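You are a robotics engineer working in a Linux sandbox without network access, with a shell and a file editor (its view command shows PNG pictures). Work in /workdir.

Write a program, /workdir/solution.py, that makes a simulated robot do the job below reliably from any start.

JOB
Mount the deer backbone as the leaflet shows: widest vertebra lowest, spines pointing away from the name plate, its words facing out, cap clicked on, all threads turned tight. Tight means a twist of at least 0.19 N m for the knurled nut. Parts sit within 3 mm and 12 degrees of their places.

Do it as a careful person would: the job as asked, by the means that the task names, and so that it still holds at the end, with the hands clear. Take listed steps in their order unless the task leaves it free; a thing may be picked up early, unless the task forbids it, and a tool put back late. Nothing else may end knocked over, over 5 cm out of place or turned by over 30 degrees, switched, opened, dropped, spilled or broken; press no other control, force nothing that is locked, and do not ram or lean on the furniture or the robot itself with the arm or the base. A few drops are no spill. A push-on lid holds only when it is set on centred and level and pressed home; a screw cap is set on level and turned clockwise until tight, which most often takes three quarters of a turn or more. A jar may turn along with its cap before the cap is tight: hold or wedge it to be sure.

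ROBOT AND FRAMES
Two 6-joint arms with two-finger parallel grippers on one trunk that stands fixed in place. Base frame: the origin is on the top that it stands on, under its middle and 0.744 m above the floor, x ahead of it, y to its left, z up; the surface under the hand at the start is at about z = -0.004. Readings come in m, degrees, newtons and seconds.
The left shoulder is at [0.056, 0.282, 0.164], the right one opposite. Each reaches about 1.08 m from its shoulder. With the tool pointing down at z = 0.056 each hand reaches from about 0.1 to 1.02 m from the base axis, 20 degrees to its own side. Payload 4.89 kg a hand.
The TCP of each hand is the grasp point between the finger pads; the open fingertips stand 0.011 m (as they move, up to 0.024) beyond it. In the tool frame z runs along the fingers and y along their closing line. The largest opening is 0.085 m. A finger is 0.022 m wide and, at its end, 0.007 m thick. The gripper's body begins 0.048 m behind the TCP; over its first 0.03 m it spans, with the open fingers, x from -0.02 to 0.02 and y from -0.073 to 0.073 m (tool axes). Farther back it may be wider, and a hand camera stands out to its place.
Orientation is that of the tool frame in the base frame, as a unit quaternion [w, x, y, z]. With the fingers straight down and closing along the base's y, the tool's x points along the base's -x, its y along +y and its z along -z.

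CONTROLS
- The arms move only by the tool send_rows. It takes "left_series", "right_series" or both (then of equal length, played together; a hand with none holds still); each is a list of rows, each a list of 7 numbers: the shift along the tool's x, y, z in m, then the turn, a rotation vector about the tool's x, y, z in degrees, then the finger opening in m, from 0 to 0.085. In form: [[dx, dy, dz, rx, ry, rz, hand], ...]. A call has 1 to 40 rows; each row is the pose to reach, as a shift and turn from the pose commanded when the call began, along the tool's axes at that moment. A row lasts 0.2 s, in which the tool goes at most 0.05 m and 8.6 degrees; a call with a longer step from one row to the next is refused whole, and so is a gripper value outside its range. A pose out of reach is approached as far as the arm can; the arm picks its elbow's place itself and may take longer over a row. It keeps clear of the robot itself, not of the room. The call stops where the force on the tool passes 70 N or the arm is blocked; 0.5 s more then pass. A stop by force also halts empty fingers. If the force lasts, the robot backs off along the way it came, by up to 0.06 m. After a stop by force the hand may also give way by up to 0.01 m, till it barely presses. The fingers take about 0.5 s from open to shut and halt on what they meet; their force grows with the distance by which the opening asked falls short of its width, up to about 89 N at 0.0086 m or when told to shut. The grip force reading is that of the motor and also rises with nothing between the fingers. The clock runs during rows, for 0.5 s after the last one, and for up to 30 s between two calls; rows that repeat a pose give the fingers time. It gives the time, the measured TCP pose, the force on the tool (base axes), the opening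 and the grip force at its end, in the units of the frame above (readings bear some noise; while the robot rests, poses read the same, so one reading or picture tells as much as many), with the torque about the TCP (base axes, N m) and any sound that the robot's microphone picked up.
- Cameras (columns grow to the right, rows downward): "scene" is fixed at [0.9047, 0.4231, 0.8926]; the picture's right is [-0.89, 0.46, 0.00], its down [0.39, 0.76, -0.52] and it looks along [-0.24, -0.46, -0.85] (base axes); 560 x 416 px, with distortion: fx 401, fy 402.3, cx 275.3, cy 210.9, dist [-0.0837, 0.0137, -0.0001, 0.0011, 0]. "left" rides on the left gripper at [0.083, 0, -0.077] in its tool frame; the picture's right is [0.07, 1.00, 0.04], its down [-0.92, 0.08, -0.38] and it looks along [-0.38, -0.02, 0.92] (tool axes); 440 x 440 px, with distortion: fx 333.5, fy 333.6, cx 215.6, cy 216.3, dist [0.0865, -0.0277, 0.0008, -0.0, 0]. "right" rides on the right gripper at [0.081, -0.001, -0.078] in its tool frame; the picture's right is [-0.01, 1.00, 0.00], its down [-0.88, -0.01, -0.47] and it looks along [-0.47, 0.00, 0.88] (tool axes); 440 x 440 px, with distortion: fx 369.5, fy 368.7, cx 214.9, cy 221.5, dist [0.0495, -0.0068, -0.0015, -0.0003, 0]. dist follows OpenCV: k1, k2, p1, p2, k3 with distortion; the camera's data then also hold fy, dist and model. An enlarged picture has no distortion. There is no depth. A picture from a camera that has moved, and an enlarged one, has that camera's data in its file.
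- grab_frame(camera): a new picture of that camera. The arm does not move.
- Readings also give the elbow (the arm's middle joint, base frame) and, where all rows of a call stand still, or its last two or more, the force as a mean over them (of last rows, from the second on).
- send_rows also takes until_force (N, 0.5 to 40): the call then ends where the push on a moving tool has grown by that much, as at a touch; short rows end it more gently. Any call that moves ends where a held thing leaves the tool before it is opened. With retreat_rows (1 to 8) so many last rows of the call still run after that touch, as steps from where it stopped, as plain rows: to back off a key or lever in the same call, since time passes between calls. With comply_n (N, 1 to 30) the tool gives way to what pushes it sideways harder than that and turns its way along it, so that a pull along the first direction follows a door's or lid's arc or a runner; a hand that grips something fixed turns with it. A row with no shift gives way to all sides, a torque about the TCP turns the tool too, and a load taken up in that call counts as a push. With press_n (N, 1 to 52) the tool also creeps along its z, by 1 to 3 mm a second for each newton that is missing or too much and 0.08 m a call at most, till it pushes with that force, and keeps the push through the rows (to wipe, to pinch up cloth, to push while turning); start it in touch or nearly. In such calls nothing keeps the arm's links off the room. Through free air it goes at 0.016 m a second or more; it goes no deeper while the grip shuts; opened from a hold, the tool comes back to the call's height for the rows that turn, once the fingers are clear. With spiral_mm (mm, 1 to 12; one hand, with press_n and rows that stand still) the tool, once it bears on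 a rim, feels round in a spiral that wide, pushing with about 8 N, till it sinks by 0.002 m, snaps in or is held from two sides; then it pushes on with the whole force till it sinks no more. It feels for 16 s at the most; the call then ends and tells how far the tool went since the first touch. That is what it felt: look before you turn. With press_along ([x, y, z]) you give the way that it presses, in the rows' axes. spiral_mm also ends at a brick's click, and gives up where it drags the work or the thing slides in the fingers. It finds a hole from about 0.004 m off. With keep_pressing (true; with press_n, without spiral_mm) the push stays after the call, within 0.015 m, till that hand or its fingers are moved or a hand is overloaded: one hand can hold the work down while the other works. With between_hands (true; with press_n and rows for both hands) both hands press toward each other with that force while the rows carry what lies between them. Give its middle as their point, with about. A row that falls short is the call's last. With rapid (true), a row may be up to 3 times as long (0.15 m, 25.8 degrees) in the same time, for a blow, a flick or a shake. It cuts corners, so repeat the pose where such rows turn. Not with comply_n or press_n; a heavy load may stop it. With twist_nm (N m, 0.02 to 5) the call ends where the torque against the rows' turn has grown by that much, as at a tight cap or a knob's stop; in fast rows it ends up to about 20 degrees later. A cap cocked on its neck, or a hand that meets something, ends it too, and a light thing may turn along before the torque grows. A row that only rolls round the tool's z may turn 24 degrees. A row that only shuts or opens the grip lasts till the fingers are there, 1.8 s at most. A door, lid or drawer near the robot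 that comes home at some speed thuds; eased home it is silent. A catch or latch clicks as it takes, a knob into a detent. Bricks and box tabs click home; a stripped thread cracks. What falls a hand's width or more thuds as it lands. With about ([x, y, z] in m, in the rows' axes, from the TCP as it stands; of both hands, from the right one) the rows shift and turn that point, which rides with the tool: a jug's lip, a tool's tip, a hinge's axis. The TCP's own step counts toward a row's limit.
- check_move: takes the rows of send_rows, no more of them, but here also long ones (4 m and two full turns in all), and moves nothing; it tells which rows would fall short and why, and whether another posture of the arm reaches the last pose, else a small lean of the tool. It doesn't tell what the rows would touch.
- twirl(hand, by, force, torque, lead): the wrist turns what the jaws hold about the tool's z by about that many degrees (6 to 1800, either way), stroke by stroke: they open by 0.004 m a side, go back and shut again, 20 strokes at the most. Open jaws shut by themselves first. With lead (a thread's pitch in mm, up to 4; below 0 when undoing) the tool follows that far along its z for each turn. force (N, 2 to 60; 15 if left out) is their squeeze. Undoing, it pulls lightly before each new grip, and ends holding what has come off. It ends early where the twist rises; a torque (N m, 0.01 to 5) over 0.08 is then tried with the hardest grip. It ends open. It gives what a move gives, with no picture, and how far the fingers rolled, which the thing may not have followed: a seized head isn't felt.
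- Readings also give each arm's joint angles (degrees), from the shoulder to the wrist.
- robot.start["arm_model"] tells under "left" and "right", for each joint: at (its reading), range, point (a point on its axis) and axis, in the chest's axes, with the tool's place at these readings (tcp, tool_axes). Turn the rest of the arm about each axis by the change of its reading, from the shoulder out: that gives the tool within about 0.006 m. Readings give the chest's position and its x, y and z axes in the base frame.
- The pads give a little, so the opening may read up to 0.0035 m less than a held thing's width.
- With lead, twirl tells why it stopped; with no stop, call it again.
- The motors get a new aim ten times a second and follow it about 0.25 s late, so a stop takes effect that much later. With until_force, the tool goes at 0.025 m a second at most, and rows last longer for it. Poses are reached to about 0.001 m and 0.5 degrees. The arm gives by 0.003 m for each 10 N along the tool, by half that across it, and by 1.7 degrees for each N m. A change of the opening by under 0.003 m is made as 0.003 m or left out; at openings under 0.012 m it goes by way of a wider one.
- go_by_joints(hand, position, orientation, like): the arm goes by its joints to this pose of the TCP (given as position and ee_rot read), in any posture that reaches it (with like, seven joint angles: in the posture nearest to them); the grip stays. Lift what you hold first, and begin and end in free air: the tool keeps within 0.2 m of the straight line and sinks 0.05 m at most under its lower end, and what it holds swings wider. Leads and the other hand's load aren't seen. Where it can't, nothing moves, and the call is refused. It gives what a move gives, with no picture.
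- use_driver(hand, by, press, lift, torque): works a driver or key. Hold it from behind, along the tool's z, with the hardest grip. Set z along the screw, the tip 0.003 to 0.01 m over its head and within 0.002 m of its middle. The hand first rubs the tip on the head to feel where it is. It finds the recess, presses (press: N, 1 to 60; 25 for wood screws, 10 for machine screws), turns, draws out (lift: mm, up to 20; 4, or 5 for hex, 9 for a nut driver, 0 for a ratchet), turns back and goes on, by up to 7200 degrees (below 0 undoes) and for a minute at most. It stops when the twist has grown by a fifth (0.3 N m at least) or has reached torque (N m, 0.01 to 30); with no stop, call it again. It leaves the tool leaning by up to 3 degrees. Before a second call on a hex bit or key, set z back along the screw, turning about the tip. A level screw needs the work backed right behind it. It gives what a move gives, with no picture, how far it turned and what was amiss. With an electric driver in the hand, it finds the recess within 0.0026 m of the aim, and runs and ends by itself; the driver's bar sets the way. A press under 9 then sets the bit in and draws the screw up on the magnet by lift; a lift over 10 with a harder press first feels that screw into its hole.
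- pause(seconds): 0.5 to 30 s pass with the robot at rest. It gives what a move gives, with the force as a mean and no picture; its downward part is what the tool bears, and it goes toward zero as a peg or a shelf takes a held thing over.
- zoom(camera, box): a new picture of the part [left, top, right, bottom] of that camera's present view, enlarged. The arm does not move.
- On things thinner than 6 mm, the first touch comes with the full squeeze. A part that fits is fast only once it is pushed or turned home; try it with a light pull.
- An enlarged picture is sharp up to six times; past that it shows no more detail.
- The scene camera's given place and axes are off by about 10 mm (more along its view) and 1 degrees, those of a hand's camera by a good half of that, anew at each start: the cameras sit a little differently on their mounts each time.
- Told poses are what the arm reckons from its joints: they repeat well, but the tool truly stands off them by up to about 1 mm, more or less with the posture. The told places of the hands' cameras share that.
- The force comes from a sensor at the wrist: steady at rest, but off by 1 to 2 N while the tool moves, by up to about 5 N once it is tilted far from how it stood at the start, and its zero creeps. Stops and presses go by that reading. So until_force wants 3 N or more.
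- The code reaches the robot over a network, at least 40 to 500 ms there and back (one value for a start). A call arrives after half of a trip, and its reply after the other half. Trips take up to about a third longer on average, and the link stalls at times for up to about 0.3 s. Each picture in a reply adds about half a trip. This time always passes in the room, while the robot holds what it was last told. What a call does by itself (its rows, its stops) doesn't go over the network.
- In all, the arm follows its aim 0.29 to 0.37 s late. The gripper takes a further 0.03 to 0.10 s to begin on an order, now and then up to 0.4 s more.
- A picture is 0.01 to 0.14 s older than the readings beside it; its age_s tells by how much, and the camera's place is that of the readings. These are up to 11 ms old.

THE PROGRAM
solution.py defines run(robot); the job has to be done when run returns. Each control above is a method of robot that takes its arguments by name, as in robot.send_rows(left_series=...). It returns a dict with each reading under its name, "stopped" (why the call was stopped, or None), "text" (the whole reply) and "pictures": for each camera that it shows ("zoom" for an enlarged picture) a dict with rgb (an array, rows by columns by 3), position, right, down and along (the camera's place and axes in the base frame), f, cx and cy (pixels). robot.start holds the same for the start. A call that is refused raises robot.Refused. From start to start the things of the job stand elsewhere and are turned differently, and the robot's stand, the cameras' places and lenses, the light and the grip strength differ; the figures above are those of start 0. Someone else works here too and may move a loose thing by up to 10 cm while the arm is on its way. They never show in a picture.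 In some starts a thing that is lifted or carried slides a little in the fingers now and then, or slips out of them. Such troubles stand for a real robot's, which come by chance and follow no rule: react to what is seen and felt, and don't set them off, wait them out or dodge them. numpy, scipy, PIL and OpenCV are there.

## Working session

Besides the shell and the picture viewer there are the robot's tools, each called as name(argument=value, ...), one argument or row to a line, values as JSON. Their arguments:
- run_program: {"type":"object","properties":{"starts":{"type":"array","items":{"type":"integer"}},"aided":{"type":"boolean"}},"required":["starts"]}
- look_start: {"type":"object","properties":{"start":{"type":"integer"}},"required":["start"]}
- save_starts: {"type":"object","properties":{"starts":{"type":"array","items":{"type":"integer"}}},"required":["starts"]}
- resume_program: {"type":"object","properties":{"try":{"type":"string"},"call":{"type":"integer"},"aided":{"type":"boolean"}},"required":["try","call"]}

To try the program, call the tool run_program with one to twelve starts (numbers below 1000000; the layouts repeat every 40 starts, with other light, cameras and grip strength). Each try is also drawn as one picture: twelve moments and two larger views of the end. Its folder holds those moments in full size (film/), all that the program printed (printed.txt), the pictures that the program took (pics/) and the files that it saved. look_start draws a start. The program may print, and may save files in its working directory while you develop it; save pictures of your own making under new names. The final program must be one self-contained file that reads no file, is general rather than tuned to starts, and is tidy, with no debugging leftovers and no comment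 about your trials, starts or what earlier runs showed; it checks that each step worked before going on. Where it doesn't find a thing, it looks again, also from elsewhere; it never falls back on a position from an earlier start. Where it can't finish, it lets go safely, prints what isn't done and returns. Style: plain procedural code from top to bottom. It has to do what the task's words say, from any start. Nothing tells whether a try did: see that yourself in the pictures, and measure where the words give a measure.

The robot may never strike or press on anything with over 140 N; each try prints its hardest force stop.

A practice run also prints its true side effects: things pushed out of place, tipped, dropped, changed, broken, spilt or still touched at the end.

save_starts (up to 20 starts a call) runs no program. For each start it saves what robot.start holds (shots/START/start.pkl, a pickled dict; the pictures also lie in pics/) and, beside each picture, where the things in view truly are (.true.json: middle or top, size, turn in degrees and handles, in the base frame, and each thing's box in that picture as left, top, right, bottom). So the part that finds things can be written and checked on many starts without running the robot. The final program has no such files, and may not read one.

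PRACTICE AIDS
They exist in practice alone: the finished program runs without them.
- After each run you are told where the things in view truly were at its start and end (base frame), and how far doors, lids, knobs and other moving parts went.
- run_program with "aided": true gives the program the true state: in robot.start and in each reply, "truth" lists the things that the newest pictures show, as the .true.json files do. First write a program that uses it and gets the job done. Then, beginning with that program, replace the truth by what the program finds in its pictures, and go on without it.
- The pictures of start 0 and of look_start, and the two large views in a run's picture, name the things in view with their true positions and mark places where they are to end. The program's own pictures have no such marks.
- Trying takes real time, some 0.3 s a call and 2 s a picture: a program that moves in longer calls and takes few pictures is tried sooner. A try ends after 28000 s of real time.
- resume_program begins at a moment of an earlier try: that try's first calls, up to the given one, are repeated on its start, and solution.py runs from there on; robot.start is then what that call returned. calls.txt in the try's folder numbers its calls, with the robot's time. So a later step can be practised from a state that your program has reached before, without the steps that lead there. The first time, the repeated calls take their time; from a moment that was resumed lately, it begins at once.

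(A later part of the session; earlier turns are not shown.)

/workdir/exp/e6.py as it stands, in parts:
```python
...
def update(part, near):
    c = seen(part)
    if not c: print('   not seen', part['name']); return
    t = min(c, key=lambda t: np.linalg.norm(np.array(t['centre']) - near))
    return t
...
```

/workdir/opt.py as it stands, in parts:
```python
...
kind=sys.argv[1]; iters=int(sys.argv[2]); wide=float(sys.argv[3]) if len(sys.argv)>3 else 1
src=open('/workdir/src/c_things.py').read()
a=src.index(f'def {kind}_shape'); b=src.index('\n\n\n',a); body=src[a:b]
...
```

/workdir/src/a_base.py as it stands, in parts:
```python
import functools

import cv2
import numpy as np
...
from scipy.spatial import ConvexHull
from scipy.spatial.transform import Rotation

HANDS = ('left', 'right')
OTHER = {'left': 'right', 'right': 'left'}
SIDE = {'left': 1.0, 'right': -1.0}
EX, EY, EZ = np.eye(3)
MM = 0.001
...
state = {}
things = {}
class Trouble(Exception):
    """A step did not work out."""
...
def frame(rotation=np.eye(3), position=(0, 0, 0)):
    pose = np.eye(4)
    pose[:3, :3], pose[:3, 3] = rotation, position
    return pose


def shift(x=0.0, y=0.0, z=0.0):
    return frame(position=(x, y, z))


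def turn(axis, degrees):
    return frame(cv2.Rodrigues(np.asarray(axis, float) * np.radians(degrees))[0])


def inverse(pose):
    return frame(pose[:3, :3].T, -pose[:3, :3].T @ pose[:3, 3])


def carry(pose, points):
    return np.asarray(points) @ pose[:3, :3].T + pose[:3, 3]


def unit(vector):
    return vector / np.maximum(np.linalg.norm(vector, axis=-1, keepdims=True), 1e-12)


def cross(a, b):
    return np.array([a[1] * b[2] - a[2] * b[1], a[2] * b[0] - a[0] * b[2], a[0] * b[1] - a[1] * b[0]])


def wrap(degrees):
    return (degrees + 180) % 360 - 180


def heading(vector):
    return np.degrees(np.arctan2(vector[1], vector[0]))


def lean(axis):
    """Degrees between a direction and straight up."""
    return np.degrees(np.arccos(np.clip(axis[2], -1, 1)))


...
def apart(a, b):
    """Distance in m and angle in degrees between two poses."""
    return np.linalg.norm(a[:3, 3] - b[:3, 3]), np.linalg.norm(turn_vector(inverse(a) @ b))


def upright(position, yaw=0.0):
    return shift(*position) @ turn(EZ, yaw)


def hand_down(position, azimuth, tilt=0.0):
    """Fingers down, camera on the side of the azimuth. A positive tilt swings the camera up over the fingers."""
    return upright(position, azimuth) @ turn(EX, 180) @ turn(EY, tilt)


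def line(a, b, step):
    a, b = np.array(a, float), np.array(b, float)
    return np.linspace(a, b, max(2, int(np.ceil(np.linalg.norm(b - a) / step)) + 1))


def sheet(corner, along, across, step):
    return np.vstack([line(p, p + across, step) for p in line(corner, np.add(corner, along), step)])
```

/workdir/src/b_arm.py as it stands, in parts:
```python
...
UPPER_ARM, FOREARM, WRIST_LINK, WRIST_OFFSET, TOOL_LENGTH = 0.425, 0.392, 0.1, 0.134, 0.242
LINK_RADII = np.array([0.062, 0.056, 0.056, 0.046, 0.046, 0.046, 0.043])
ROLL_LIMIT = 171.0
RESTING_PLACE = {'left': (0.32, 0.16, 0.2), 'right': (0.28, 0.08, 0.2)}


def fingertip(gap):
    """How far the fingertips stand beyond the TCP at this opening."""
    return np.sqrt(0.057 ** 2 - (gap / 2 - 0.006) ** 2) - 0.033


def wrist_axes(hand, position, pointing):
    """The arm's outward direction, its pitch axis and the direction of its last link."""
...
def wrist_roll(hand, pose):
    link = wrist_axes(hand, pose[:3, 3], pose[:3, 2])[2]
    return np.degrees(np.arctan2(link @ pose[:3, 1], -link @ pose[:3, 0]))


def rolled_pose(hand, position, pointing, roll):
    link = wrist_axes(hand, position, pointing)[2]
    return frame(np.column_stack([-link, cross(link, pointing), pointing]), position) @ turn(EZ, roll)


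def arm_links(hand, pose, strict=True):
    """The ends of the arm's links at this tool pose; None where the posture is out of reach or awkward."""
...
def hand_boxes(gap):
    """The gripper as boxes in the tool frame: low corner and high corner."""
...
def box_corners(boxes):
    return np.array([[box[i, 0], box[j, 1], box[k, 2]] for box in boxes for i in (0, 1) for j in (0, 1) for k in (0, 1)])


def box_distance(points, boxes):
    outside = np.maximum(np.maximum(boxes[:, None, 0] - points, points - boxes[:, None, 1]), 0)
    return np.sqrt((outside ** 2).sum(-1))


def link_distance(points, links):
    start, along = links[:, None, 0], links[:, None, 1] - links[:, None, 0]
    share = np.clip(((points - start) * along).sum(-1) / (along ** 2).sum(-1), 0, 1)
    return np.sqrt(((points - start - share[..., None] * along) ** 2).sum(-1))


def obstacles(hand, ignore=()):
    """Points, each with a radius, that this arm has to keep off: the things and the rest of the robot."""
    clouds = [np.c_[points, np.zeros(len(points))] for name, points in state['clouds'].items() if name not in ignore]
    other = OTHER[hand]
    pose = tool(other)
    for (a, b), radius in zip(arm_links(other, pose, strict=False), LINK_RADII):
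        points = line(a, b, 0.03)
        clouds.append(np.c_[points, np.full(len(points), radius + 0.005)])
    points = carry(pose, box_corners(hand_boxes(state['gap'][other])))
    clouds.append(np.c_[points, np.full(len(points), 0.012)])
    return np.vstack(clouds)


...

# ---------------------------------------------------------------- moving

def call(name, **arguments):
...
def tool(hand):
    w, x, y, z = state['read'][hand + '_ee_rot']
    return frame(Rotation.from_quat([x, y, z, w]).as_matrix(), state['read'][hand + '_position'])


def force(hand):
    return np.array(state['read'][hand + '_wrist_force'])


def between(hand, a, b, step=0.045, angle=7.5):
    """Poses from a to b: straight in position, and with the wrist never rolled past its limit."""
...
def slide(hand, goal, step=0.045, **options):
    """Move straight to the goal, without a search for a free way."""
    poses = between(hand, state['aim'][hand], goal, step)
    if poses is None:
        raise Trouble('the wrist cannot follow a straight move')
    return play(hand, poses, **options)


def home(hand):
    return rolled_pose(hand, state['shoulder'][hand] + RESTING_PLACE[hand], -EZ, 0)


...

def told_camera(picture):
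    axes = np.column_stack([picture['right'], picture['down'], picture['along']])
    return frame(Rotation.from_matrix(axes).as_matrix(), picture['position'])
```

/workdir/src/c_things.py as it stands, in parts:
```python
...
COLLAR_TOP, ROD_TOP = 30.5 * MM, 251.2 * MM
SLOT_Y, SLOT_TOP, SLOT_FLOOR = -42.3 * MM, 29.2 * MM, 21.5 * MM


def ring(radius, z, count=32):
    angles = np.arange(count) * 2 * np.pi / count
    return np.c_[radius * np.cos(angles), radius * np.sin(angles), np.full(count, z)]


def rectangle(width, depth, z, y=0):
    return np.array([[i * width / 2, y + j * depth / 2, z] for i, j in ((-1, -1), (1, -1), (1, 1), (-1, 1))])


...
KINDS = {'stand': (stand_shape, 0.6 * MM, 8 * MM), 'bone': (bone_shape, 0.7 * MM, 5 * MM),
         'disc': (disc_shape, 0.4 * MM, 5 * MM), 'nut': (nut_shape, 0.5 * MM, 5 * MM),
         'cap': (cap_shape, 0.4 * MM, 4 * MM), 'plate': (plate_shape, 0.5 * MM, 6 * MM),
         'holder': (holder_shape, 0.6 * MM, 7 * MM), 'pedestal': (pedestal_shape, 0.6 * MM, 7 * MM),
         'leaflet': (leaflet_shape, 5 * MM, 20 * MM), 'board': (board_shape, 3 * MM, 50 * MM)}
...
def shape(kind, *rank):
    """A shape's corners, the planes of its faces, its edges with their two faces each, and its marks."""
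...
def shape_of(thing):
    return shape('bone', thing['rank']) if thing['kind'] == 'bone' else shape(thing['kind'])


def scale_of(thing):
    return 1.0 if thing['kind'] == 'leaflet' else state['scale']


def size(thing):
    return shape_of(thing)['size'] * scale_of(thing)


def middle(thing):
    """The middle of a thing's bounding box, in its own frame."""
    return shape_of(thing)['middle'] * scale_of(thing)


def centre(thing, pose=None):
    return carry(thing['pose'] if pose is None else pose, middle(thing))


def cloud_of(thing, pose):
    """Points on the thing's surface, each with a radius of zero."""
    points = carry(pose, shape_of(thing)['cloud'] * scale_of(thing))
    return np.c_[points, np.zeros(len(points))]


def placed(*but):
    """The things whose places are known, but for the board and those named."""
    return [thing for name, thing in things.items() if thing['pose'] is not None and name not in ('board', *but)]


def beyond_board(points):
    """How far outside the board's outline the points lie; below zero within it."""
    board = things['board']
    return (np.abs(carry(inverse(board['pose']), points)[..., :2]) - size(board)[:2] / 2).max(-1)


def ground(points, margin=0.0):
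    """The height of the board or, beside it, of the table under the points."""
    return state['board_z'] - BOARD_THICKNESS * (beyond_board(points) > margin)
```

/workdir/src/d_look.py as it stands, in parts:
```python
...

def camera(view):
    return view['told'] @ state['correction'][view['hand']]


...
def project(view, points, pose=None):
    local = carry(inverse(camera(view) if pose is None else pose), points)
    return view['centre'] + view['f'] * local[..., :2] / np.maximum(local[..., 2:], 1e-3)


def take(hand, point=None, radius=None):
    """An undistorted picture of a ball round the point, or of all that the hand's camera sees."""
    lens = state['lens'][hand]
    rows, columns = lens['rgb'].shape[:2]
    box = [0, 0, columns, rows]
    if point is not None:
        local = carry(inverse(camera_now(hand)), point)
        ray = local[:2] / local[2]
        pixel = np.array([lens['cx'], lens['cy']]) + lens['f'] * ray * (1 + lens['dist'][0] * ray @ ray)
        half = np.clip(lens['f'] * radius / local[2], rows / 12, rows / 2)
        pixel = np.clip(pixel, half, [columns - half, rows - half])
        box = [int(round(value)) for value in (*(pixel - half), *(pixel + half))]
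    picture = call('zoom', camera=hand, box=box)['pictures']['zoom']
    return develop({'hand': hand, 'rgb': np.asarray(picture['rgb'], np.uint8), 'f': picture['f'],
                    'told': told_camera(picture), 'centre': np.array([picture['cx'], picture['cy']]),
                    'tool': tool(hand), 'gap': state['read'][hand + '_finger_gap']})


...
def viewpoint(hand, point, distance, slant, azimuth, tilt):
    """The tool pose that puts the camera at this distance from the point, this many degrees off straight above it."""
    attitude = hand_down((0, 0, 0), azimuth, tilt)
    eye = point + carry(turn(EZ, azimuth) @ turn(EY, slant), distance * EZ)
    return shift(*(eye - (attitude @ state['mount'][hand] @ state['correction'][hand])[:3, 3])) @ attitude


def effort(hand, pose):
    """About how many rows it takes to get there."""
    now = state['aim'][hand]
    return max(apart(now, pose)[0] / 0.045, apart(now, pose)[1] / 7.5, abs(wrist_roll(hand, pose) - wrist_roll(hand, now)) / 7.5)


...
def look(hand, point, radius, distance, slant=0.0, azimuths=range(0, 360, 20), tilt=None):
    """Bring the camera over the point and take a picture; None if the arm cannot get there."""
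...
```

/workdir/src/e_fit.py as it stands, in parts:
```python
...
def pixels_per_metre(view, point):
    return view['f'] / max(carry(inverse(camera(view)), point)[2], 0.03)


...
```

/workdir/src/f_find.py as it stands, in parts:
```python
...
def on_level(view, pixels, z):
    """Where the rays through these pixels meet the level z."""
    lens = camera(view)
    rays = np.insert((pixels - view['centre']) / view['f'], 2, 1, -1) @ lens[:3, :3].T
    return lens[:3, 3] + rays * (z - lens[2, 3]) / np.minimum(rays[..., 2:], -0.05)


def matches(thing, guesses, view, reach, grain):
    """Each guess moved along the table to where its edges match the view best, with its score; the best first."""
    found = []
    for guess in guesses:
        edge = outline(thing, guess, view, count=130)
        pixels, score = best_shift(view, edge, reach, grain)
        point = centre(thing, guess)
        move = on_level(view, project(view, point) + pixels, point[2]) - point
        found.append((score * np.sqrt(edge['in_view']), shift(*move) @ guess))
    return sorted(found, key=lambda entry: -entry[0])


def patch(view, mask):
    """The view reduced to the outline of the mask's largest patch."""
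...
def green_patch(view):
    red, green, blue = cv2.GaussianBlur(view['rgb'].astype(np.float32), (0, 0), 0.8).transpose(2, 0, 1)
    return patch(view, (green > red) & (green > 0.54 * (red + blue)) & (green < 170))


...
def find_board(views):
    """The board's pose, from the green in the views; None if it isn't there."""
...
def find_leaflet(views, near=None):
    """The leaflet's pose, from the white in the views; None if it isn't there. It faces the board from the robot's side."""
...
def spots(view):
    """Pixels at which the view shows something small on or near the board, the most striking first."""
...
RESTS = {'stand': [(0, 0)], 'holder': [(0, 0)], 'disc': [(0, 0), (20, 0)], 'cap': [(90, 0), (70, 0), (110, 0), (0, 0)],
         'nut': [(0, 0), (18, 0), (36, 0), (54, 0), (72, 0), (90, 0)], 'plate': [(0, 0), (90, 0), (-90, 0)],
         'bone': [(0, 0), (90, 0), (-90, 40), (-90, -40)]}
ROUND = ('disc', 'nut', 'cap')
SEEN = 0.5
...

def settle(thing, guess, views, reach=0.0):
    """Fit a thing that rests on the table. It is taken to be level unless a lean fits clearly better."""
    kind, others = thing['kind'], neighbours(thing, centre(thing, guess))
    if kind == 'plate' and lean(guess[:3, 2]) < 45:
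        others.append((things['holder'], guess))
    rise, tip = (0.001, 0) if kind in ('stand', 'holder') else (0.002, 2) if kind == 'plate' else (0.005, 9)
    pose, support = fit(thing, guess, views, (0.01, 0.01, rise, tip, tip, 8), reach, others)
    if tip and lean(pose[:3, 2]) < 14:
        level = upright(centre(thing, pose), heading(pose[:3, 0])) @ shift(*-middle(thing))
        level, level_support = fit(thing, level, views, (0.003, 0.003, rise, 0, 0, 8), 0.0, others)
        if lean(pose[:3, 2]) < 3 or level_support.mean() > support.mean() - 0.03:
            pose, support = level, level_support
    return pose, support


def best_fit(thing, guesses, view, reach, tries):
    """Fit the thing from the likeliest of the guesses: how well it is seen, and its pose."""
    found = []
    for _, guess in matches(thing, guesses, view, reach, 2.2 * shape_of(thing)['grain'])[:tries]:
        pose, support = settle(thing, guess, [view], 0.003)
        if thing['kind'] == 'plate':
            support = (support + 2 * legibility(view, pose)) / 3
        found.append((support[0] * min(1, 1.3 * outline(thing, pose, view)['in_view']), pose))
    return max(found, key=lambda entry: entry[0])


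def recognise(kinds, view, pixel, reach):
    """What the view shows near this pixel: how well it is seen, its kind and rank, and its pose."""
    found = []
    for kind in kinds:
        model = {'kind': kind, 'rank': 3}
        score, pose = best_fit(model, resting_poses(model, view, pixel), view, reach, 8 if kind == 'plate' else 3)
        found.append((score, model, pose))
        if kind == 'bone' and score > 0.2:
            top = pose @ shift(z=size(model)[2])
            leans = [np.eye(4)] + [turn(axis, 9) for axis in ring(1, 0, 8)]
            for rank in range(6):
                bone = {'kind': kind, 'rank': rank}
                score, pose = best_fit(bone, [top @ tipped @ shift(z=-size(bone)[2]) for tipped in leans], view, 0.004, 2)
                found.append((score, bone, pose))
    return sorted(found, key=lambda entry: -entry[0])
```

```bash
cd /workdir && mkdir -p old/src2 && cp src/* old/src2/ && git init -q . 2>/dev/null; python - <<'E'
import os
base=open('src/a_base.py').read()
a=base.index('def sheet'); base=base[:a]+'''def balls(points, radius):
    """A cloud: points, each with a radius."""
    return np.c_[points, np.full(len(points), radius)]


def cloud_distance(a, b):
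    return (cdist(a[:, :3], b[:, :3]) - a[:, 3:] - b[:, 3]).min()


'''
base=base.replace("import functools\n","import functools\nimport itertools\n").replace("from scipy.spatial.transform","from scipy.spatial.distance import cdist\nfrom scipy.spatial.transform")
open('src/a_base.py','w').write(base)
s=open('src/c_things.py').read()
a=s.index('def cloud_of'); b=s.index('def placed')
s=s[:a]+'''def cloud_of(thing, pose):
    return balls(carry(pose, shape_of(thing)['cloud'] * scale_of(thing)), 0.0)


'''+s[b:]
open('src/b_things.py','w').write(s); os.remove('src/c_things.py')
o=open('opt.py').read().replace('c_things','b_things'); open('opt.py','w').write(o)
s=open('src/b_arm.py').read(); os.remove('src/b_arm.py')
s=s.replace("RESTING_PLACE = {'left': (0.32, 0.16, 0.2), 'right': (0.28, 0.08, 0.2)}\n","WIDE_OPEN = 0.085\n")
a=s.index('def obstacles'); b=s.index('# ---------------------------------------------------------------- moving')
s=s[:a]+'''def arm_cloud(hand, pose):
    links = [balls(line(a, b, 0.02), radius) for (a, b), radius in zip(arm_links(hand, pose, strict=False), LINK_RADII)]
    return np.vstack(links + [balls(carry(pose, box_corners(hand_boxes(WIDE_OPEN))), 0.012)])


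def obstacles(*but):
    """A cloud of the things, but for those named, and of the robot's pole and the feet of its arms."""
    fixed = [balls(line([0, 0, 0], [0, 0, 0.8], 0.03), 0.058)]
    for shoulder in state['shoulder'].values():
        foot = shoulder * [1, 1, 0]
        fixed += [balls(line(foot, shoulder, 0.03), 0.075), balls(foot + rectangle(0.13, 0.13, 0), 0.022)]
    return np.vstack(fixed + [cloud_of(thing, thing['pose']) for thing in placed(*but)])


def clearance(hand, pose, gap, cloud, load=None):
    """Free room round the fingers at this pose. The bulkier parts of the robot count as nearer than they are.

    The upper arm counts only where it all but touches a thing, since the leaflet may stand right before a shoulder.
    """
    links = arm_links(hand, pose)
    if links is None:
        return -1.0
    points, radii = cloud[:, :3], cloud[:, 3]
    high = points[:, 2] + radii > min(0.08, links[2:, :, 2].min() - 0.09)
    rooms = link_distance(points[high], links) - LINK_RADII[:, None] - radii[high] - 0.008
    graze = rooms[:2, radii[high] == 0].min(initial=1)
    boxes = hand_boxes(gap)
    margins = np.array([0, 0, 0.002, 0.004] * 2 + [0.004] * 3)
    corners = carry(pose, box_corners(boxes[margins > 0]))
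    room = min(rooms[2:].min(initial=1), graze if graze < 0 else 1,
               (link_distance(corners, links[:4]) - LINK_RADII[:4, None]).min() - 0.01,
               corners[:, 2].min() - state['board_z'] - 0.005,
               (links[3:, :, 2] - LINK_RADII[3:, None]).min() - state['board_z'] - 0.02)
    if load is not None:
        boxes, margins = np.concatenate([boxes, [load]]), np.r_[margins, 0]
    local = carry(inverse(pose), points)
    near = (np.abs(local - [0.025, 0, -0.04]) - radii[:, None]).max(1) < 0.13
    return min(room, (box_distance(local[near], boxes) - margins[:, None] - radii[near]).min(initial=1))


'''+s[b:]
a=s.index('def home')
s=s[:a]+'''def pinpoint(hand, goal):
    """Move straight to the goal and make up for what the arm falls short of it."""
    slide(hand, goal, 0.008)
    for _ in range(4):
        miss = goal[:3, 3] - tool(hand)[:3, 3]
        if not 0.25 * MM < np.linalg.norm(miss[:2]) < 4 * MM:
            break
        slide(hand, shift(*miss) @ state['aim'][hand])


def exits(hand, pose, height):
    """Ways out of a pose, each a list of stations. One of them rises to the given height."""
    roll, foot = wrist_roll(hand, pose), state['shoulder'][hand][:2]

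    def raised(z, reach=0.78, pointing=pose[:3, 2], start=pose):
        outward = start[:2, 3] - foot
        place = foot + unit(outward) * min(reach, np.linalg.norm(outward))
        return rolled_pose(hand, np.r_[place, max(z, start[2, 3])], pointing, roll)

    top, back = state['board_z'] + 0.33, pose @ shift(z=-0.08)
    drawn_in = raised(top + 0.08, 0.4, -EZ)
    return [[], [raised(height, 1)], [raised(top)], [raised(top + 0.08, 0.72)], [raised(top, pointing=-EZ)], [drawn_in],
            [raised(top), drawn_in], [back, raised(top, start=back)], [back, raised(top, pointing=-EZ, start=back)]]


def find_way(hand, goal):
    """Poses that lead to the goal clear of everything known; None if there are none."""
    start, other, load = state['aim'][hand], OTHER[hand], state['load'][hand]
    cloud = np.vstack([obstacles(), arm_cloud(other, tool(other))])
    gap = max(state['gap'][hand], min(WIDE_OPEN, opening(hand)))
    ends = [clearance(hand, pose, gap, cloud, load) for pose in (start, goal)]

    def free(stations):
        for a, b in zip(stations, stations[1:]):
            for pose in between(hand, a, b, 0.02, 8) or [None]:
                if pose is None or clearance(hand, pose, gap, cloud, load) < min(0.02, *(
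                        room - 0.002 + (0.1 if room > -1 else 10) * np.linalg.norm(pose[:2, 3] - end[:2, 3])
                        for room, end in zip(ends, (start, goal)))):
                    return False
        return True

    outs, ins = ([[end] + way for way in exits(hand, end, height) if free([end] + way)]
                 for end, height in ((start, goal[2, 3]), (goal, start[2, 3])))
    routes = [(out + way[::-1], [out[-1], way[-1]]) for out in outs for way in ins]
    routes.sort(key=lambda route: sum(effort(hand, b, a) + 0.1 for a, b in zip(route[0], route[0][1:])))
    for stations, crossing in routes:
        legs = [between(hand, a, b) for a, b in zip(stations, stations[1:])]
        if None not in legs and free(crossing):
            return [pose for leg in legs for pose in leg]
    return None


def effort(hand, goal, start=None):
    """About how many rows it takes to get to the goal."""
    start = state['aim'][hand] if start is None else start
    distance, angle = apart(start, goal)
    return max(distance / 0.045, angle / 7.5, abs(wrist_roll(hand, goal) - wrist_roll(hand, start)) / 7.5)


def go(hand, goal):
    """Move to the goal along a free way. Tells whether there was one."""
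    way = find_way(hand, goal)
    if way is None:
        return False
    reply = play(hand, way + way[-1:])
    if reply['stopped']:
        raise Trouble(reply['stopped'])
    if apart(tool(hand), goal)[0] > 0.01:
        state['aim'][hand] = tool(hand)
        raise Trouble('the arm fell short of its goal')
    return True


def waiting_pose(hand, swing, roll=0.0, height=0.22):
    """The arm drawn in, and swung out to its own side by so many degrees."""
    offset = carry(turn(EZ, SIDE[hand] * swing), [0.3, -SIDE[hand] * WRIST_OFFSET, height])
    return rolled_pose(hand, state['shoulder'][hand] + offset, -EZ, roll)


def make_way(hand, coming, sweep=None):
    """Let the idle arm wait well clear of the coming cloud, and just clear of the sweep. Tells whether it can."""
    roll, cloud = np.clip(wrist_roll(hand, tool(hand)), -100, 100), obstacles() if sweep is None else sweep
    poses = [waiting_pose(hand, swing, roll) for swing in (-20, 0, 25, 50, 75)]
    rooms = [(min(0.09, cloud_distance(arm_cloud(hand, pose), coming)), pose) for pose in poses
             if clearance(hand, pose, WIDE_OPEN, cloud) > 0]
    rooms.sort(key=lambda entry: 0.001 * effort(hand, entry[1]) - entry[0])
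    return any(apart(tool(hand), pose)[0] < 0.01 or go(hand, pose) for room, pose in rooms if room > 0.02)


def travel(hand, goals, room=0.001):
    """Go to the first of the goals that is free and can be reached. Tells whether there was one."""
    cloud = obstacles()
    free = (goal for goal in goals if clearance(hand, goal, state['gap'][hand], cloud, state['load'][hand]) > room)
    return any(make_way(OTHER[hand], arm_cloud(hand, goal)) and go(hand, goal) for goal in itertools.islice(free, 5))


def travel_to(hand, goal):
    if not travel(hand, [goal]):
        raise Trouble('there is no free way for the arm')


def set_gap(hand, gap):
    state['gap'][hand] = float(np.clip(gap, 0, WIDE_OPEN))
    return play(hand, [state['aim'][hand]])


def roll_by(hand, degrees, **options):
    """Roll the tool about its own axis."""
    count, before = max(1, int(np.ceil(abs(degrees) / 24))), wrist_roll(hand, tool(hand))
    rows = [[0, 0, 0, 0, 0, float(degrees * min(k + 1, count) / count), state['gap'][hand]] for k in range(count + 2)]
    reply = call('send_rows', **{hand + '_series': rows}, **options)
    state['aim'][hand] = state['aim'][hand] @ turn(EZ, wrist_roll(hand, tool(hand)) - before if reply['stopped'] else degrees)
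    return reply


'''
s=s.replace('''def force(hand):''','''def opening(hand):
    return state['read'][hand + '_finger_gap']


def force(hand):''')
open('src/c_arm.py','w').write(s)
s=open('src/d_look.py').read()
s=s.replace('''def camera(view):''','''def told_camera(picture):
    axes = np.column_stack([picture['right'], picture['down'], picture['along']])
    return frame(Rotation.from_matrix(axes).as_matrix(), picture['position'])


def camera(view):''').replace("state['read'][hand + '_finger_gap']","opening(hand)").replace("0.085","WIDE_OPEN")
a=s.index('def effort')
s=s[:a]+'''def look(hand, point, radius, distance, slants=(0, 15, 30), azimuths=range(0, 360, 20)):
    """Bring the camera over the point and take a picture; None if the arm cannot get there."""
    for slant, tilt in itertools.product(slants, (22, 12)):
        poses = [viewpoint(hand, point, distance, slant, azimuth, tilt - slant) for azimuth in azimuths]
        poses.sort(key=lambda pose: effort(hand, pose) + abs(wrist_roll(hand, pose)) / 90)
        if travel(hand, poses, 0.012):
            return take(hand, point if radius else None, radius)
    return None


'''
open('src/d_look.py','w').write(s)
s=open('src/f_find.py').read()
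s=s.replace('''def settle(''','''def is_black(view, point):
    column, row = np.clip(project(view, point), 6, np.subtract(view['open'].shape[::-1], 7)).astype(int)
    colour = np.percentile(view['rgb'][row - 6:row + 7, column - 6:column + 7], 30, axis=(0, 1))
    return colour.max() < 130 and np.ptp(colour) < 0.4 * colour.max() + 4


def settle(''')
s=s.replace('''        found.append((support[0] * min(1''','''        if thing['kind'] == 'cap' and not is_black(view, centre(thing, pose)):
            support /= 2
        found.append((support[0] * min(1''')
s=s.replace("    return sorted(found, key=lambda entry: -entry[0])\n\n\n","@@",1)
s=s.replace("    return sorted(found, key=lambda entry: -entry[0])\n","    found = [entry for entry in found if entry[0] > (0.62 if entry[1]['kind'] in ('disc', 'holder') else SEEN)]\n    return sorted(found, key=lambda entry: -entry[0] + 0.15 * (entry[1]['kind'] in ROUND))\n").replace("@@","    return sorted(found, key=lambda entry: -entry[0])\n\n\n")
s=s.replace('''"""What the view shows near this pixel: how well it is seen, its kind and rank, and its pose."""''','''"""What the view may show near this pixel, the likeliest first: how well it is seen, its kind and rank, its pose."""''')
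open('src/f_find.py','w').write(s)
E
cat > src/g_survey.py <<'E'
# ---------------------------------------------------------------- getting to know the place

STACK = [name for number in range(1, 7) for name in (f'vertebra {number}', f'cork disc {number}')][:-1] + ['nut']
PARTS = STACK + ['cap', 'name plate']


def wake_up(robot):
    start = robot.start
    state.clear()
    state.update(robot=robot, read={key: value for key, value in start.items() if key.startswith(HANDS)},
                 board_z=0.005, scale=1.0, load=dict.fromkeys(HANDS), lens={}, mount={}, correction={}, stand_z={})
    state['shoulder'] = {hand: np.add(start['chest position'], start['arm_model'][hand]['point'][0]) for hand in HANDS}
    state['aim'] = {hand: tool(hand) for hand in HANDS}
    state['gap'] = dict.fromkeys(HANDS, WIDE_OPEN)
    for hand in HANDS:
        state['lens'][hand] = start['pictures'].get(hand) or call('grab_frame', camera=hand)['pictures'][hand]
        state['mount'][hand] = inverse(tool(hand)) @ told_camera(state['lens'][hand])
        state['correction'][hand] = np.eye(4)
    things.clear()
    for number, name in enumerate(PARTS + ['stand', 'holder', 'board', 'leaflet']):
        kind = {'vertebra': 'bone', 'cork': 'disc', 'name': 'plate'}.get(name.split()[0], name)
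        things[name] = {'name': name, 'kind': kind, 'rank': number // 2, 'pose': None, 'mounted': False, 'failed': []}


def lose(thing, near=None):
    """Forget where a thing is, but for where to look first."""
    if near is not None or thing['pose'] is not None:
        thing['last'] = np.r_[(centre(thing) if near is None else near)[:2], state['board_z']]
    thing['pose'] = None


def note(found):
    """Give the places of what was recognised to the things that fit, unless something else is known to be there."""
    news = False
    for _, model, pose in found:
        kind, point = model['kind'], centre(model, pose)
        stacked = {kind, 'pedestal', *{'plate': ['holder'], 'holder': ['plate']}.get(kind, [])} - {kind}
        if any(np.linalg.norm((centre(other) - point)[:2]) < 0.016 for other in placed() if other['kind'] not in stacked):
            continue
        for thing in things.values():
            if thing['kind'] == kind and not thing['mounted'] and (
                    thing['rank'] == model['rank'] if kind == 'bone' else thing['pose'] is None):
                put(thing, pose)
                news = True
                break
    return news


def put(thing, pose):
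    """Note a thing's pose. The stand takes along what is on it; a round thing that leans is rolled till its x is level."""
    if thing['kind'] == 'stand':
        for part in things.values():
            if part['mounted']:
                part['pose'] = pose @ seat(part)
    elif thing['kind'] in ROUND and 1 < lean(pose[:3, 2]) < 179:
        level = unit(cross(EZ, pose[:3, 2]))
        pose = frame(np.column_stack([level, cross(pose[:3, 2], level), pose[:3, 2]]), pose[:3, 3])
    thing['pose'] = pose


def seat(part):
    """Where a part belongs, in the stand's frame."""
    if part['kind'] == 'plate':
        return shift(0, SLOT_Y * state['scale'], SLOT_FLOOR * state['scale'])
    if part['kind'] == 'cap':
        return shift(z=(ROD_TOP - CAP_LOOSE) * state['scale'])
    return shift(z=COLLAR_TOP * state['scale'] + sum(size(things[name])[2] for name in STACK[:STACK.index(part['name'])]))


def rod_tip():
    return carry(things['stand']['pose'], [0, 0, ROD_TOP * state['scale']])


def overview():
    """Find the board and the leaflet from high above, with the upper arms drawn back."""
    views = []
    for swerve in (15, -15, 45):
        for hand in HANDS:
            swing = SIDE[hand] * heading(wrist_axes(hand, tool(hand)[:3, 3], -EZ)[0])
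            place = waiting_pose(hand, swing, height=0.4)[:3, 3] + 0.07 * EX
            slide(hand, hand_down(place, SIDE[hand] * (90 - swerve)))
            views.append(take(hand))
        things['board']['pose'] = find_board(views)
        if things['board']['pose'] is not None:
            things['leaflet']['pose'] = find_leaflet(views)
        if things['leaflet']['pose'] is not None:
            return views
    raise Trouble('the board and the leaflet were not both found')


def explained(view, pixel):
    """Whether a known thing lies at this pixel."""
    for thing in placed():
        distances = np.linalg.norm(project(view, cloud_of(thing, thing['pose'])[:, :3]) - pixel, axis=1)
        if distances.min() < KINDS[thing['kind']][2] * pixels_per_metre(view, centre(thing)):
            if thing['kind'] not in ('holder', 'pedestal'):
                return True
    return False


def scan(view, point, within, wanted):
    """Enlarge what strikes the eye in this view near the point, and note what it turns out to be."""
    kinds = ['stand'] if things['stand']['pose'] is None else ['bone', 'disc', 'nut', 'cap', 'plate', 'holder']
    fruitless = 0
    for pixel in spots(view):
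        spot = on_level(view, pixel, state['board_z'] + 0.015)
        if fruitless == 6 or all(thing['pose'] is not None for thing in wanted):
            break
        if np.linalg.norm(spot - point) < within and not explained(view, pixel):
            close = take(view['hand'], spot, 0.11 if kinds == ['stand'] else 0.075)
            fruitless += not note(recognise(kinds, close, project(close, spot), 0.035))


def lookouts(wanted):
    """Where to look for these things: point, distance, slants and azimuths of the camera."""
    board, anywhere = things['board']['pose'], range(0, 360, 20)
    thirds = sorted((carry(board, [x, 0, 0]) for x in (0, -0.28, 0.28)), key=lambda point: -point[1])
    lasts = [thing['last'] for thing in wanted if 'last' in thing]
    for point in lasts + (thirds[1:2] if things['stand']['pose'] is None else []) + thirds:
        yield point, 0.48, (0, 15, 30), anywhere
    for side in (-90, 90):
        if things['name plate']['pose'] is None and things['holder']['pose'] is not None:
            azimuth = heading(things['holder']['pose'][:3, 0]) + side
            yield centre(things['holder']), 0.38, (28, 20), [azimuth + swerve for swerve in (-30, -15, 0, 15, 30)]
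    for azimuth, point in itertools.product((180, 60, 300), lasts + thirds):
        yield point, 0.42, (25, 15), range(azimuth - 40, azimuth + 41, 20)


def search(*names):
    """Look for these things, from ever new places, till all are found. Gives the views."""
    wanted, views = [things[name] for name in names], []
    for point, distance, slants, azimuths in lookouts(wanted):
        if all(thing['pose'] is not None for thing in wanted):
            break
        for hand in sorted(HANDS, key=lambda hand: hand not in state['stand_z']):
            state['gap'][hand] = WIDE_OPEN
            view = look(hand, point, None, distance, slants, azimuths)
            if view:
                views.append(view)
                scan(view, point, 0.3, wanted)
                break
    missing = [thing['name'] for thing in wanted if thing['pose'] is None]
    if missing:
        raise Trouble('not found: ' + ', '.join(missing))
    return views


def on_stand():
    return [(thing, thing['pose']) for thing in placed() if thing['mounted']]


def calibrate(hand):
    """Look at the stand from all round. That tells where the hand's camera truly sits and, the first time, the scale."""
    stand, first = things['stand'], not state['stand_z']
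    tip, foot = rod_tip(), stand['pose'][:3, 3] + 0.02 * EZ
    state['gap'][hand] = WIDE_OPEN
    wide, close = [look(hand, foot, 0.1, 0.42)], []
    for roll, tilts in ((-125, (0, -18, 18)), (-35, (-20, 20, 0)), (55, (0, 18, -18)), (145, (20, -20, 0))):
        azimuth = heading(rolled_pose(hand, tip + 0.05 * EZ, -EZ, roll)[:3, 0])
        if travel(hand, [viewpoint(hand, tip, 0.16, 21 - 0.6 * tilt, azimuth + swerve, tilt)
                         for tilt in tilts for swerve in (0, -20, 20, -40, 40)], 0.015):
            wide += [take(hand), take(hand, foot, 0.09)]
            close.append(take(hand, tip - 0.015 * EZ, 0.03))
    wide, before = [view for view in wide if view], (state['correction'][hand], state['scale'])
    pose = stand['pose']
    for views, reach in ((wide, 0.02), (wide, 0.004), (wide + close, 0.004)):
        others = [(part, pose @ seat(part)) for part, _ in on_stand()]
        pose, support = fit(stand, pose, views, (0.01, 0.01, 0.01, 0, 0, 2), reach, others, [hand], 0.02 * first)
    if len(close) < 3 or np.median(support) < SEEN:
        state['correction'][hand], state['scale'] = before
        lose(stand)
        raise Trouble('the stand could not be measured')
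    put(stand, pose)
    state['stand_z'][hand] = pose[2, 3]
    if first:
        state['board_z'] = things['board']['pose'][2, 3] = pose[2, 3]


def survey():
    """Find everything."""
    views = overview()
    for hand in HANDS * 2:
        try:
            views += search('stand')
            calibrate(hand)
            break
        except Trouble as trouble:
            print('Trying again:', trouble)
    else:
        raise Trouble('the stand could not be measured')
    things['board']['pose'] = refit_board(views, 0.02)
    views = [view for view in views + search(*PARTS) if view['hand'] == hand]
    things['board']['pose'] = refit_board(views, 0.01)
    pose = find_leaflet(views, things['leaflet']['pose'])
    things['leaflet']['pose'] = things['leaflet']['home'] = things['leaflet']['pose'] if pose is None else pose


def refit_board(views, reach):
    board = things['board']
    pose, support = fit(board, board['pose'], [green_patch(view) for view in views], (reach, reach, 0, 0, 0, 100 * reach), reach)
    return pose if support.max() > SEEN else board['pose']


E
cat > src/h_plan.py <<'E'
# ---------------------------------------------------------------- choosing a hand and a grasp

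def grasps(part):
    """The ways to hold a part, cheapest first. Each gives the tool's pose in the part's frame.

    A grasp is 'final' if the part can be mounted in it; the others only serve to set it down in a better place.
    """
    kind, (width, depth, height) = part['kind'], size(part)
    all_round = range(0, 360, 15)
    # Where the pads touch, the width there, azimuths, tilts, final tilts, and how far the fingertips go past in mm.
    families = {
        'bone': [(shift(*middle(part)), depth, (0, 180), (0, 25, -25, 45, -45), (0,), (height / 2 / MM - 3, 6)),
                 (shift(z=height - 2.5 * MM), 0.027 * state['scale'], (60, 90, 120, 240, 270, 300), (0,), (), (4,))],
        'disc': [(shift(z=height / 2), width, all_round, (0, 20, -20), (0,), (6, 3.5, 1.2))],
        'nut': [(shift(z=0.63 * height), width, all_round, (0, 18, -18, 36, -36, 50, -50), (0,), (5.5, 3.5, 2))],
        'cap': [(shift(z=0.45 * height), width, range(0, 360, 30), (-90, -70, -55, -110, 90, 70, 110),
                 (-90, -70, -55), (5.5, 3.5, 2)),
                (shift(z=height / 2) @ turn(EX, -90), height, (0, 180), (0,), (), (5.5, 3.5))],
        'plate': [(shift(z=0.75 * height), width, (-90, 90), (-25, -32, -18, -40, 0, 15, -10, 25, 55), (-25, -32, -18, -40, 55), (7, 2))],
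    }[kind]
    options = []
    for touch, span, azimuths, tilts, finals, bites in families:
        for azimuth, tilt, bite, aside, play in itertools.product(azimuths, tilts, bites, (0, 4, -4, 7, -7), (13, 7)):
            pose = touch @ hand_down((0, 0, 0), azimuth, tilt) @ shift(aside * MM, 0, bite * MM - fingertip(span))
            cost = 0.3 * tilts.index(tilt) + 0.8 * bites.index(bite) + 0.25 * abs(aside) + (play < 10) + 2 * (not finals)
            options.append({'pose': pose, 'width': span, 'gap': span + play * MM, 'cost': cost,
                            'final': tilt in finals and (kind != 'plate' or azimuth * tilt > 0)})
    return sorted(options, key=lambda grasp: grasp['cost'])


def floor_room(part, pose, grasp):
    """How far the fingertips stay above the board or the table while they close on the part at this pose."""
    points = cloud_of(part, pose)[:, :3]
    error = (points[:, 2] - ground(points, -MM)).min()
    tips = [line([-0.011, y, fingertip(gap)], [0.011, y, fingertip(gap)], 0.004)
            for gap in (grasp['gap'], grasp['width']) for side in (-1, 1) for y in side * (gap / 2 + np.array([0, 0.0075]))]
    tips = carry(pose @ grasp['pose'], np.vstack(tips))
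    return (tips[:, 2] - ground(tips, 2 * MM)).min() - (error if abs(error) < 3.5 * MM else 0)


def above(pose, height):
    """A tool pose raised between its own fingers: upward, but not along the line on which they close."""
    return shift(*height * unit(EZ - pose[2, 1] * pose[:3, 1])) @ pose


def strain(hand, poses, gap, cloud):
    """How awkward these poses are for the arm; infinite where one is not possible. The leaflet could be moved."""
    room = min(clearance(hand, pose, gap, cloud) for pose in poses)
    roll = abs(wrist_roll(hand, poses[0]))
    if room < 1.5 * MM or roll > ROLL_LIMIT - 9:
        return np.inf
    reach = np.linalg.norm(poses[0][:2, 3] - state['shoulder'][hand][:2])
    return (max(0, 5 - room / MM) / 2 + (roll / 160) ** 2 / 2 + 6 * max(0, reach - 0.65) + 0.3 * (hand not in state['stand_z'])
            + 3 * hinders(things['leaflet']['pose'], hand, poses))


def hinders(leaflet_pose, hand, poses):
    cloud = cloud_of(things['leaflet'], leaflet_pose)
    return any(-1 < clearance(hand, pose, WIDE_OPEN, cloud) < 6 * MM for pose in poses)


def entry(part):
    """Where a part first meets the rod or the slot, in the stand's frame."""
    return shift(*state['scale'] * np.array([0, SLOT_Y, SLOT_TOP] if part['kind'] == 'plate' else [0, 0, ROD_TOP]))


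def way_down(part, grasp_pose):
    """How far the hand can take a part down from its entry: to its seat, or till the rod nears the palm."""
    way = entry(part)[2, 3] - seat(part)[2, 3]
    if part['name'] not in STACK:
        return way
    overhang = max(0, fingertip(size(part)[1]) - grasp_pose[2, 3] + 1.5 * MM)
    return min(way - overhang - (NUT_THREAD + MM) * (part['kind'] == 'nut'), 0.043 + grasp_pose[2, 3])


def spying(part, pose):
    """From the tool's pose at the entry, a pose from which its camera sees both the part and its goal."""
    aside = {'plate': 0.0, 'cap': 0.0}.get(part['kind'], -0.028) * pose[:3, 0] * [1, 1, 0]
    aside -= {'bone': 0.018, 'plate': 0.005}.get(part['kind'], 0) * things['stand']['pose'][:3, 1]
    return shift(*(aside + (0.022 if part['kind'] == 'plate' else 0.014) * EZ)) @ pose


def mounting_poses(part, grasp_pose, spin):
    pose = things['stand']['pose'] @ entry(part) @ turn(EZ, spin) @ grasp_pose
    return [shift(z=-way_down(part, grasp_pose)) @ pose, spying(part, pose)]


def picking_poses(pose, grasp):
    return [pose @ grasp['pose'], above(pose @ grasp['pose'], 0.06)]


def picking_cost(hand, part, pose, grasp, cloud):
    poses = picking_poses(pose, grasp)
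    if lean(-poses[0][:3, 2]) > 65 or abs(poses[0][2, 1]) > 0.4 or floor_room(part, pose, grasp) < 1.4 * MM:
        return np.inf
    failures = sum(hand == earlier and apart(tried, grasp['pose'])[1] < 20 for earlier, tried in part['failed'])
    return grasp['cost'] + 1.5 * failures + strain(hand, poses, grasp['gap'], np.vstack([cloud, cloud_of(part, pose)]))


def mounting_plan(part, pose, endings):
    """The best way to take the part from this pose straight to the stand; None if there is none."""
    cloud, best = obstacles(part['name'], 'leaflet'), None
    at_stand = obstacles(*PARTS, 'leaflet', 'stand') if part['name'] in STACK else cloud
    for (number, grasp), hand in itertools.product(enumerate(grasps(part)), HANDS):
        limit = best['cost'] if best else 30
        cost = picking_cost(hand, part, pose, grasp, cloud) if grasp['final'] and grasp['cost'] < limit else np.inf
        if cost >= limit:
            continue
        if (number, hand) not in endings:
            endings[number, hand] = min((strain(hand, mounting_poses(part, grasp['pose'], spin), grasp['gap'], at_stand), spin)
                                        for spin in range(0, 360 if part['kind'] in ROUND else 1, 20))
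        ending, spin = endings[number, hand]
        if cost + ending < limit:
            best = {'cost': cost + ending, 'hand': hand, 'grasp': grasp, 'spin': spin,
                    'poses': picking_poses(pose, grasp) + mounting_poses(part, grasp['pose'], spin)}
    return best


def free_rests(part, near):
    """Poses in which the part could lie on the board, in the roomiest places near a point."""
    board, cloud = things['board'], obstacles(part['name'])
    places = carry(board['pose'], [[x, y, 0] for x in np.arange(-0.32, 0.33, 0.04) for y in (-0.08, -0.04, 0, 0.04, 0.08)])
    room = (cdist(places[:, :2], cloud[:, :2]) - cloud[:, 3] - 0.3 * np.minimum(cloud[:, 2], 0.25)).min(1)
    order = np.argsort(0.15 * np.linalg.norm(places - near, axis=1) - np.minimum(room, 0.1))
    rest = turn(EX, RESTS[part['kind']][0][0]) @ shift(*-middle(part))
    rest, chosen = shift(z=-cloud_of(part, rest)[:, 2].min()) @ rest, []
    for place in places[order][room[order] > max(size(part)) / 2 + 0.012]:
        if len(chosen) < 4 and all(np.linalg.norm(place - other) > 0.1 for other in chosen):
            chosen.append(place)
    return [[upright(place, yaw) @ rest for yaw in range(0, 360, 30)] for place in chosen]


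def moving_plan(part, endings):
    """A way to set the part down where it can be taken better; None if there is none."""
    cloud = obstacles(part['name'], 'leaflet')
    picks = ((picking_cost(hand, part, part['pose'], grasp, cloud), hand, grasp) for grasp in grasps(part) for hand in HANDS)
    picks = sorted(itertools.islice((pick for pick in picks if pick[0] < 30), 40), key=lambda pick: pick[0])
    for rests in free_rests(part, centre(part)) if picks else []:
        best = None
        for rest in rests:
            onward = mounting_plan(part, rest, endings)
            for cost, hand, grasp in picks if onward else []:
                limit = best['cost'] if best else 60
                cost += 4 + onward['cost']
                cost += picking_cost(hand, part, rest, grasp, cloud) - grasp['cost'] if cost < limit else 0
                if cost < limit:
                    best = {'cost': cost, 'hand': hand, 'grasp': grasp, 'rest': rest,
                            'poses': picking_poses(part['pose'], grasp) + picking_poses(rest, grasp)}
        if best:
            return best
    return None


def make_plan(part):
    endings = {}
    plans = [mounting_plan(part, part['pose'], endings)]
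    if not plans[0] or plans[0]['cost'] > 12:
        plans.append(moving_plan(part, endings))
    if not any(plans):
        raise Trouble(f"no hand can take the {part['name']} where it lies")
    return min(filter(None, plans), key=lambda plan: plan['cost'])


E
cat > src/i_leaflet.py <<'E'
# ---------------------------------------------------------------- the leaflet, which may stand in an arm's way

def leaflet_path(goal):
    start = things['leaflet']['pose']
    swing, count = wrap(heading(goal[:3, 0]) - heading(start[:3, 0])), 2 + int(apart(start, goal)[0] / 0.025)
    return [upright(start[:3, 3] * (1 - s) + goal[:3, 3] * s, heading(start[:3, 0]) + swing * s) for s in np.linspace(0, 1, count)]


def leaflet_room(pose, cloud):
    """How far the leaflet, with the foot plate behind it, keeps from the board and from everything else."""
    corners = rectangle(0.42, 0.193, 0, 0.0965)
    foot = carry(pose, np.vstack([line(a, b, 0.02) for a, b in zip(corners, np.roll(corners, 1, 0))]))
    rim = carry(pose, line([-0.21, 0.15, 0.263], [0.21, 0.15, 0.263], 0.02))
    return min(beyond_board(foot).min(), cloud_distance(balls(np.vstack([foot, rim]), 0.0), cloud))


def leaflet_grip(path):
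    """The hand and the grasp on the top edge that take the leaflet farthest along the path, and that part of the path."""
    cloud, best = obstacles('leaflet'), (None, None, [])
    for (x, tilt), hand, azimuth in itertools.product(
            sorted(itertools.product((0, 0.06, -0.06, 0.12, -0.12, 0.18, -0.18), (0, 20, 40, -20)),
                   key=lambda pair: abs(pair[0]) + abs(pair[1]) / 400), HANDS, (0, 180)):
        grasp = shift(x, 0.15, 0.263) @ turn(EX, -30) @ hand_down((0, 0, 0), azimuth, tilt) @ shift(z=0.004)
        if clearance(hand, path[0] @ grasp @ shift(z=-0.06), 0.04, obstacles()) < 0.004:
            continue
        waits = [waiting_pose(OTHER[hand], swing) for swing in WAITING_SWINGS]
        for count, pose in enumerate(path):
            scene = np.vstack([cloud, cloud_of(things['leaflet'], pose)])
            if min(clearance(hand, pose @ grasp @ shift(z=z), 0.04, scene) for z in (0, -0.06)) < 0.004:
                break
            waits = [wait for wait in waits if clearance(OTHER[hand], wait, WIDE_OPEN, scene) > 0
                     and cloud_distance(arm_cloud(OTHER[hand], wait), arm_cloud(hand, pose @ grasp)) > 0.04]
            if not waits:
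                break
            if count >= max(1, len(best[2])):
                best = hand, grasp, path[:count + 1]
        if len(best[2]) == len(path):
            break
    return best


def measure_leaflet():
    """Look at the leaflet's two lower corners."""
    leaflet, views = things['leaflet'], []
    for x in (-0.15, 0.15):
        point, front = carry(leaflet['pose'], [x, 0.03, 0.05]), heading(-leaflet['pose'][:3, 1])
        for hand in sorted(HANDS, key=lambda hand: hand not in state['stand_z']):
            state['gap'][hand] = WIDE_OPEN
            view = look(hand, point, None, 0.55, (15, 30, 42), front + np.arange(-80, 81, 20))
            if view:
                views.append(view)
                break
    pose = find_leaflet(views, leaflet['pose']) if views else None
    if pose is None:
        raise Trouble('the leaflet is not where it was')
    leaflet['pose'] = pose


def move_leaflet(goal):
    """Slide the leaflet to the goal by its top edge, with a new grip where the arm's reach ends."""
    leaflet = things['leaflet']
    measure_leaflet()
    for _ in range(4):
        distance, angle = apart(leaflet['pose'], goal)
        if distance < 0.012 and angle < 4:
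            return
        hand, grasp, path = leaflet_grip(leaflet_path(goal))
        if not path:
            break
        state['gap'][hand] = 0.04
        coming = np.vstack([arm_cloud(hand, pose @ grasp) for pose in path[::3] + path[-1:]])
        sweep = np.vstack([cloud_of(leaflet, pose) for pose in path])
        if not (make_way(OTHER[hand], coming, sweep) and go(hand, path[0] @ grasp @ shift(z=-0.06))):
            break
        if not slide(hand, path[0] @ grasp, 0.005, until_force=4)['stopped']:
            set_gap(hand, 0.0)
            way = [shift(z=3 * MM) @ pose @ grasp for pose in path] + [path[-1] @ grasp]
            play(hand, [pose for a, b in zip([state['aim'][hand]] + way, way) for pose in between(hand, a, b, 0.013)])
            pose = tool(hand) @ inverse(grasp)
            leaflet['pose'] = upright([*pose[:2, 3], goal[2, 3]], heading(pose[:3, 0]))
            set_gap(hand, 0.04)
        slide(hand, state['aim'][hand] @ shift(z=-0.06), 0.02)
        measure_leaflet()
    if apart(leaflet['pose'], goal)[0] > 0.03:
        raise Trouble('the leaflet could not be moved')


def clear_leaflet(plan):
    """Move the leaflet aside if it is in the way of this plan: behind the board, where it hinders the rest least."""
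    leaflet, board, cloud = things['leaflet'], things['board']['pose'], obstacles('leaflet')
    if not hinders(leaflet['pose'], plan['hand'], plan['poses']):
        return
    later = [mounting_plan(part, part['pose'], {}) for part in placed() if part['name'] in PARTS and not part['mounted']]
    yaw = heading(leaflet['home'][:3, 0])
    yaws = yaw, yaw + wrap(2 * (heading(board[:3, 0]) - yaw)) / 2
    options = []
    for x, y, yaw in itertools.product(np.arange(-0.44, 0.45, 0.04), (-0.06, -0.03, 0, 0.03, 0.06), yaws):
        pose = upright(carry(upright(leaflet['home'][:3, 3], yaws[1]), [x, y, 0]), yaw)
        if abs(carry(inverse(board), pose[:3, 3])[0]) > 0.37 or leaflet_room(pose, cloud) < 0.012:
            continue
        nearby = [pose @ shift(*offset) for offset in ring(0.02, 0, 4)]
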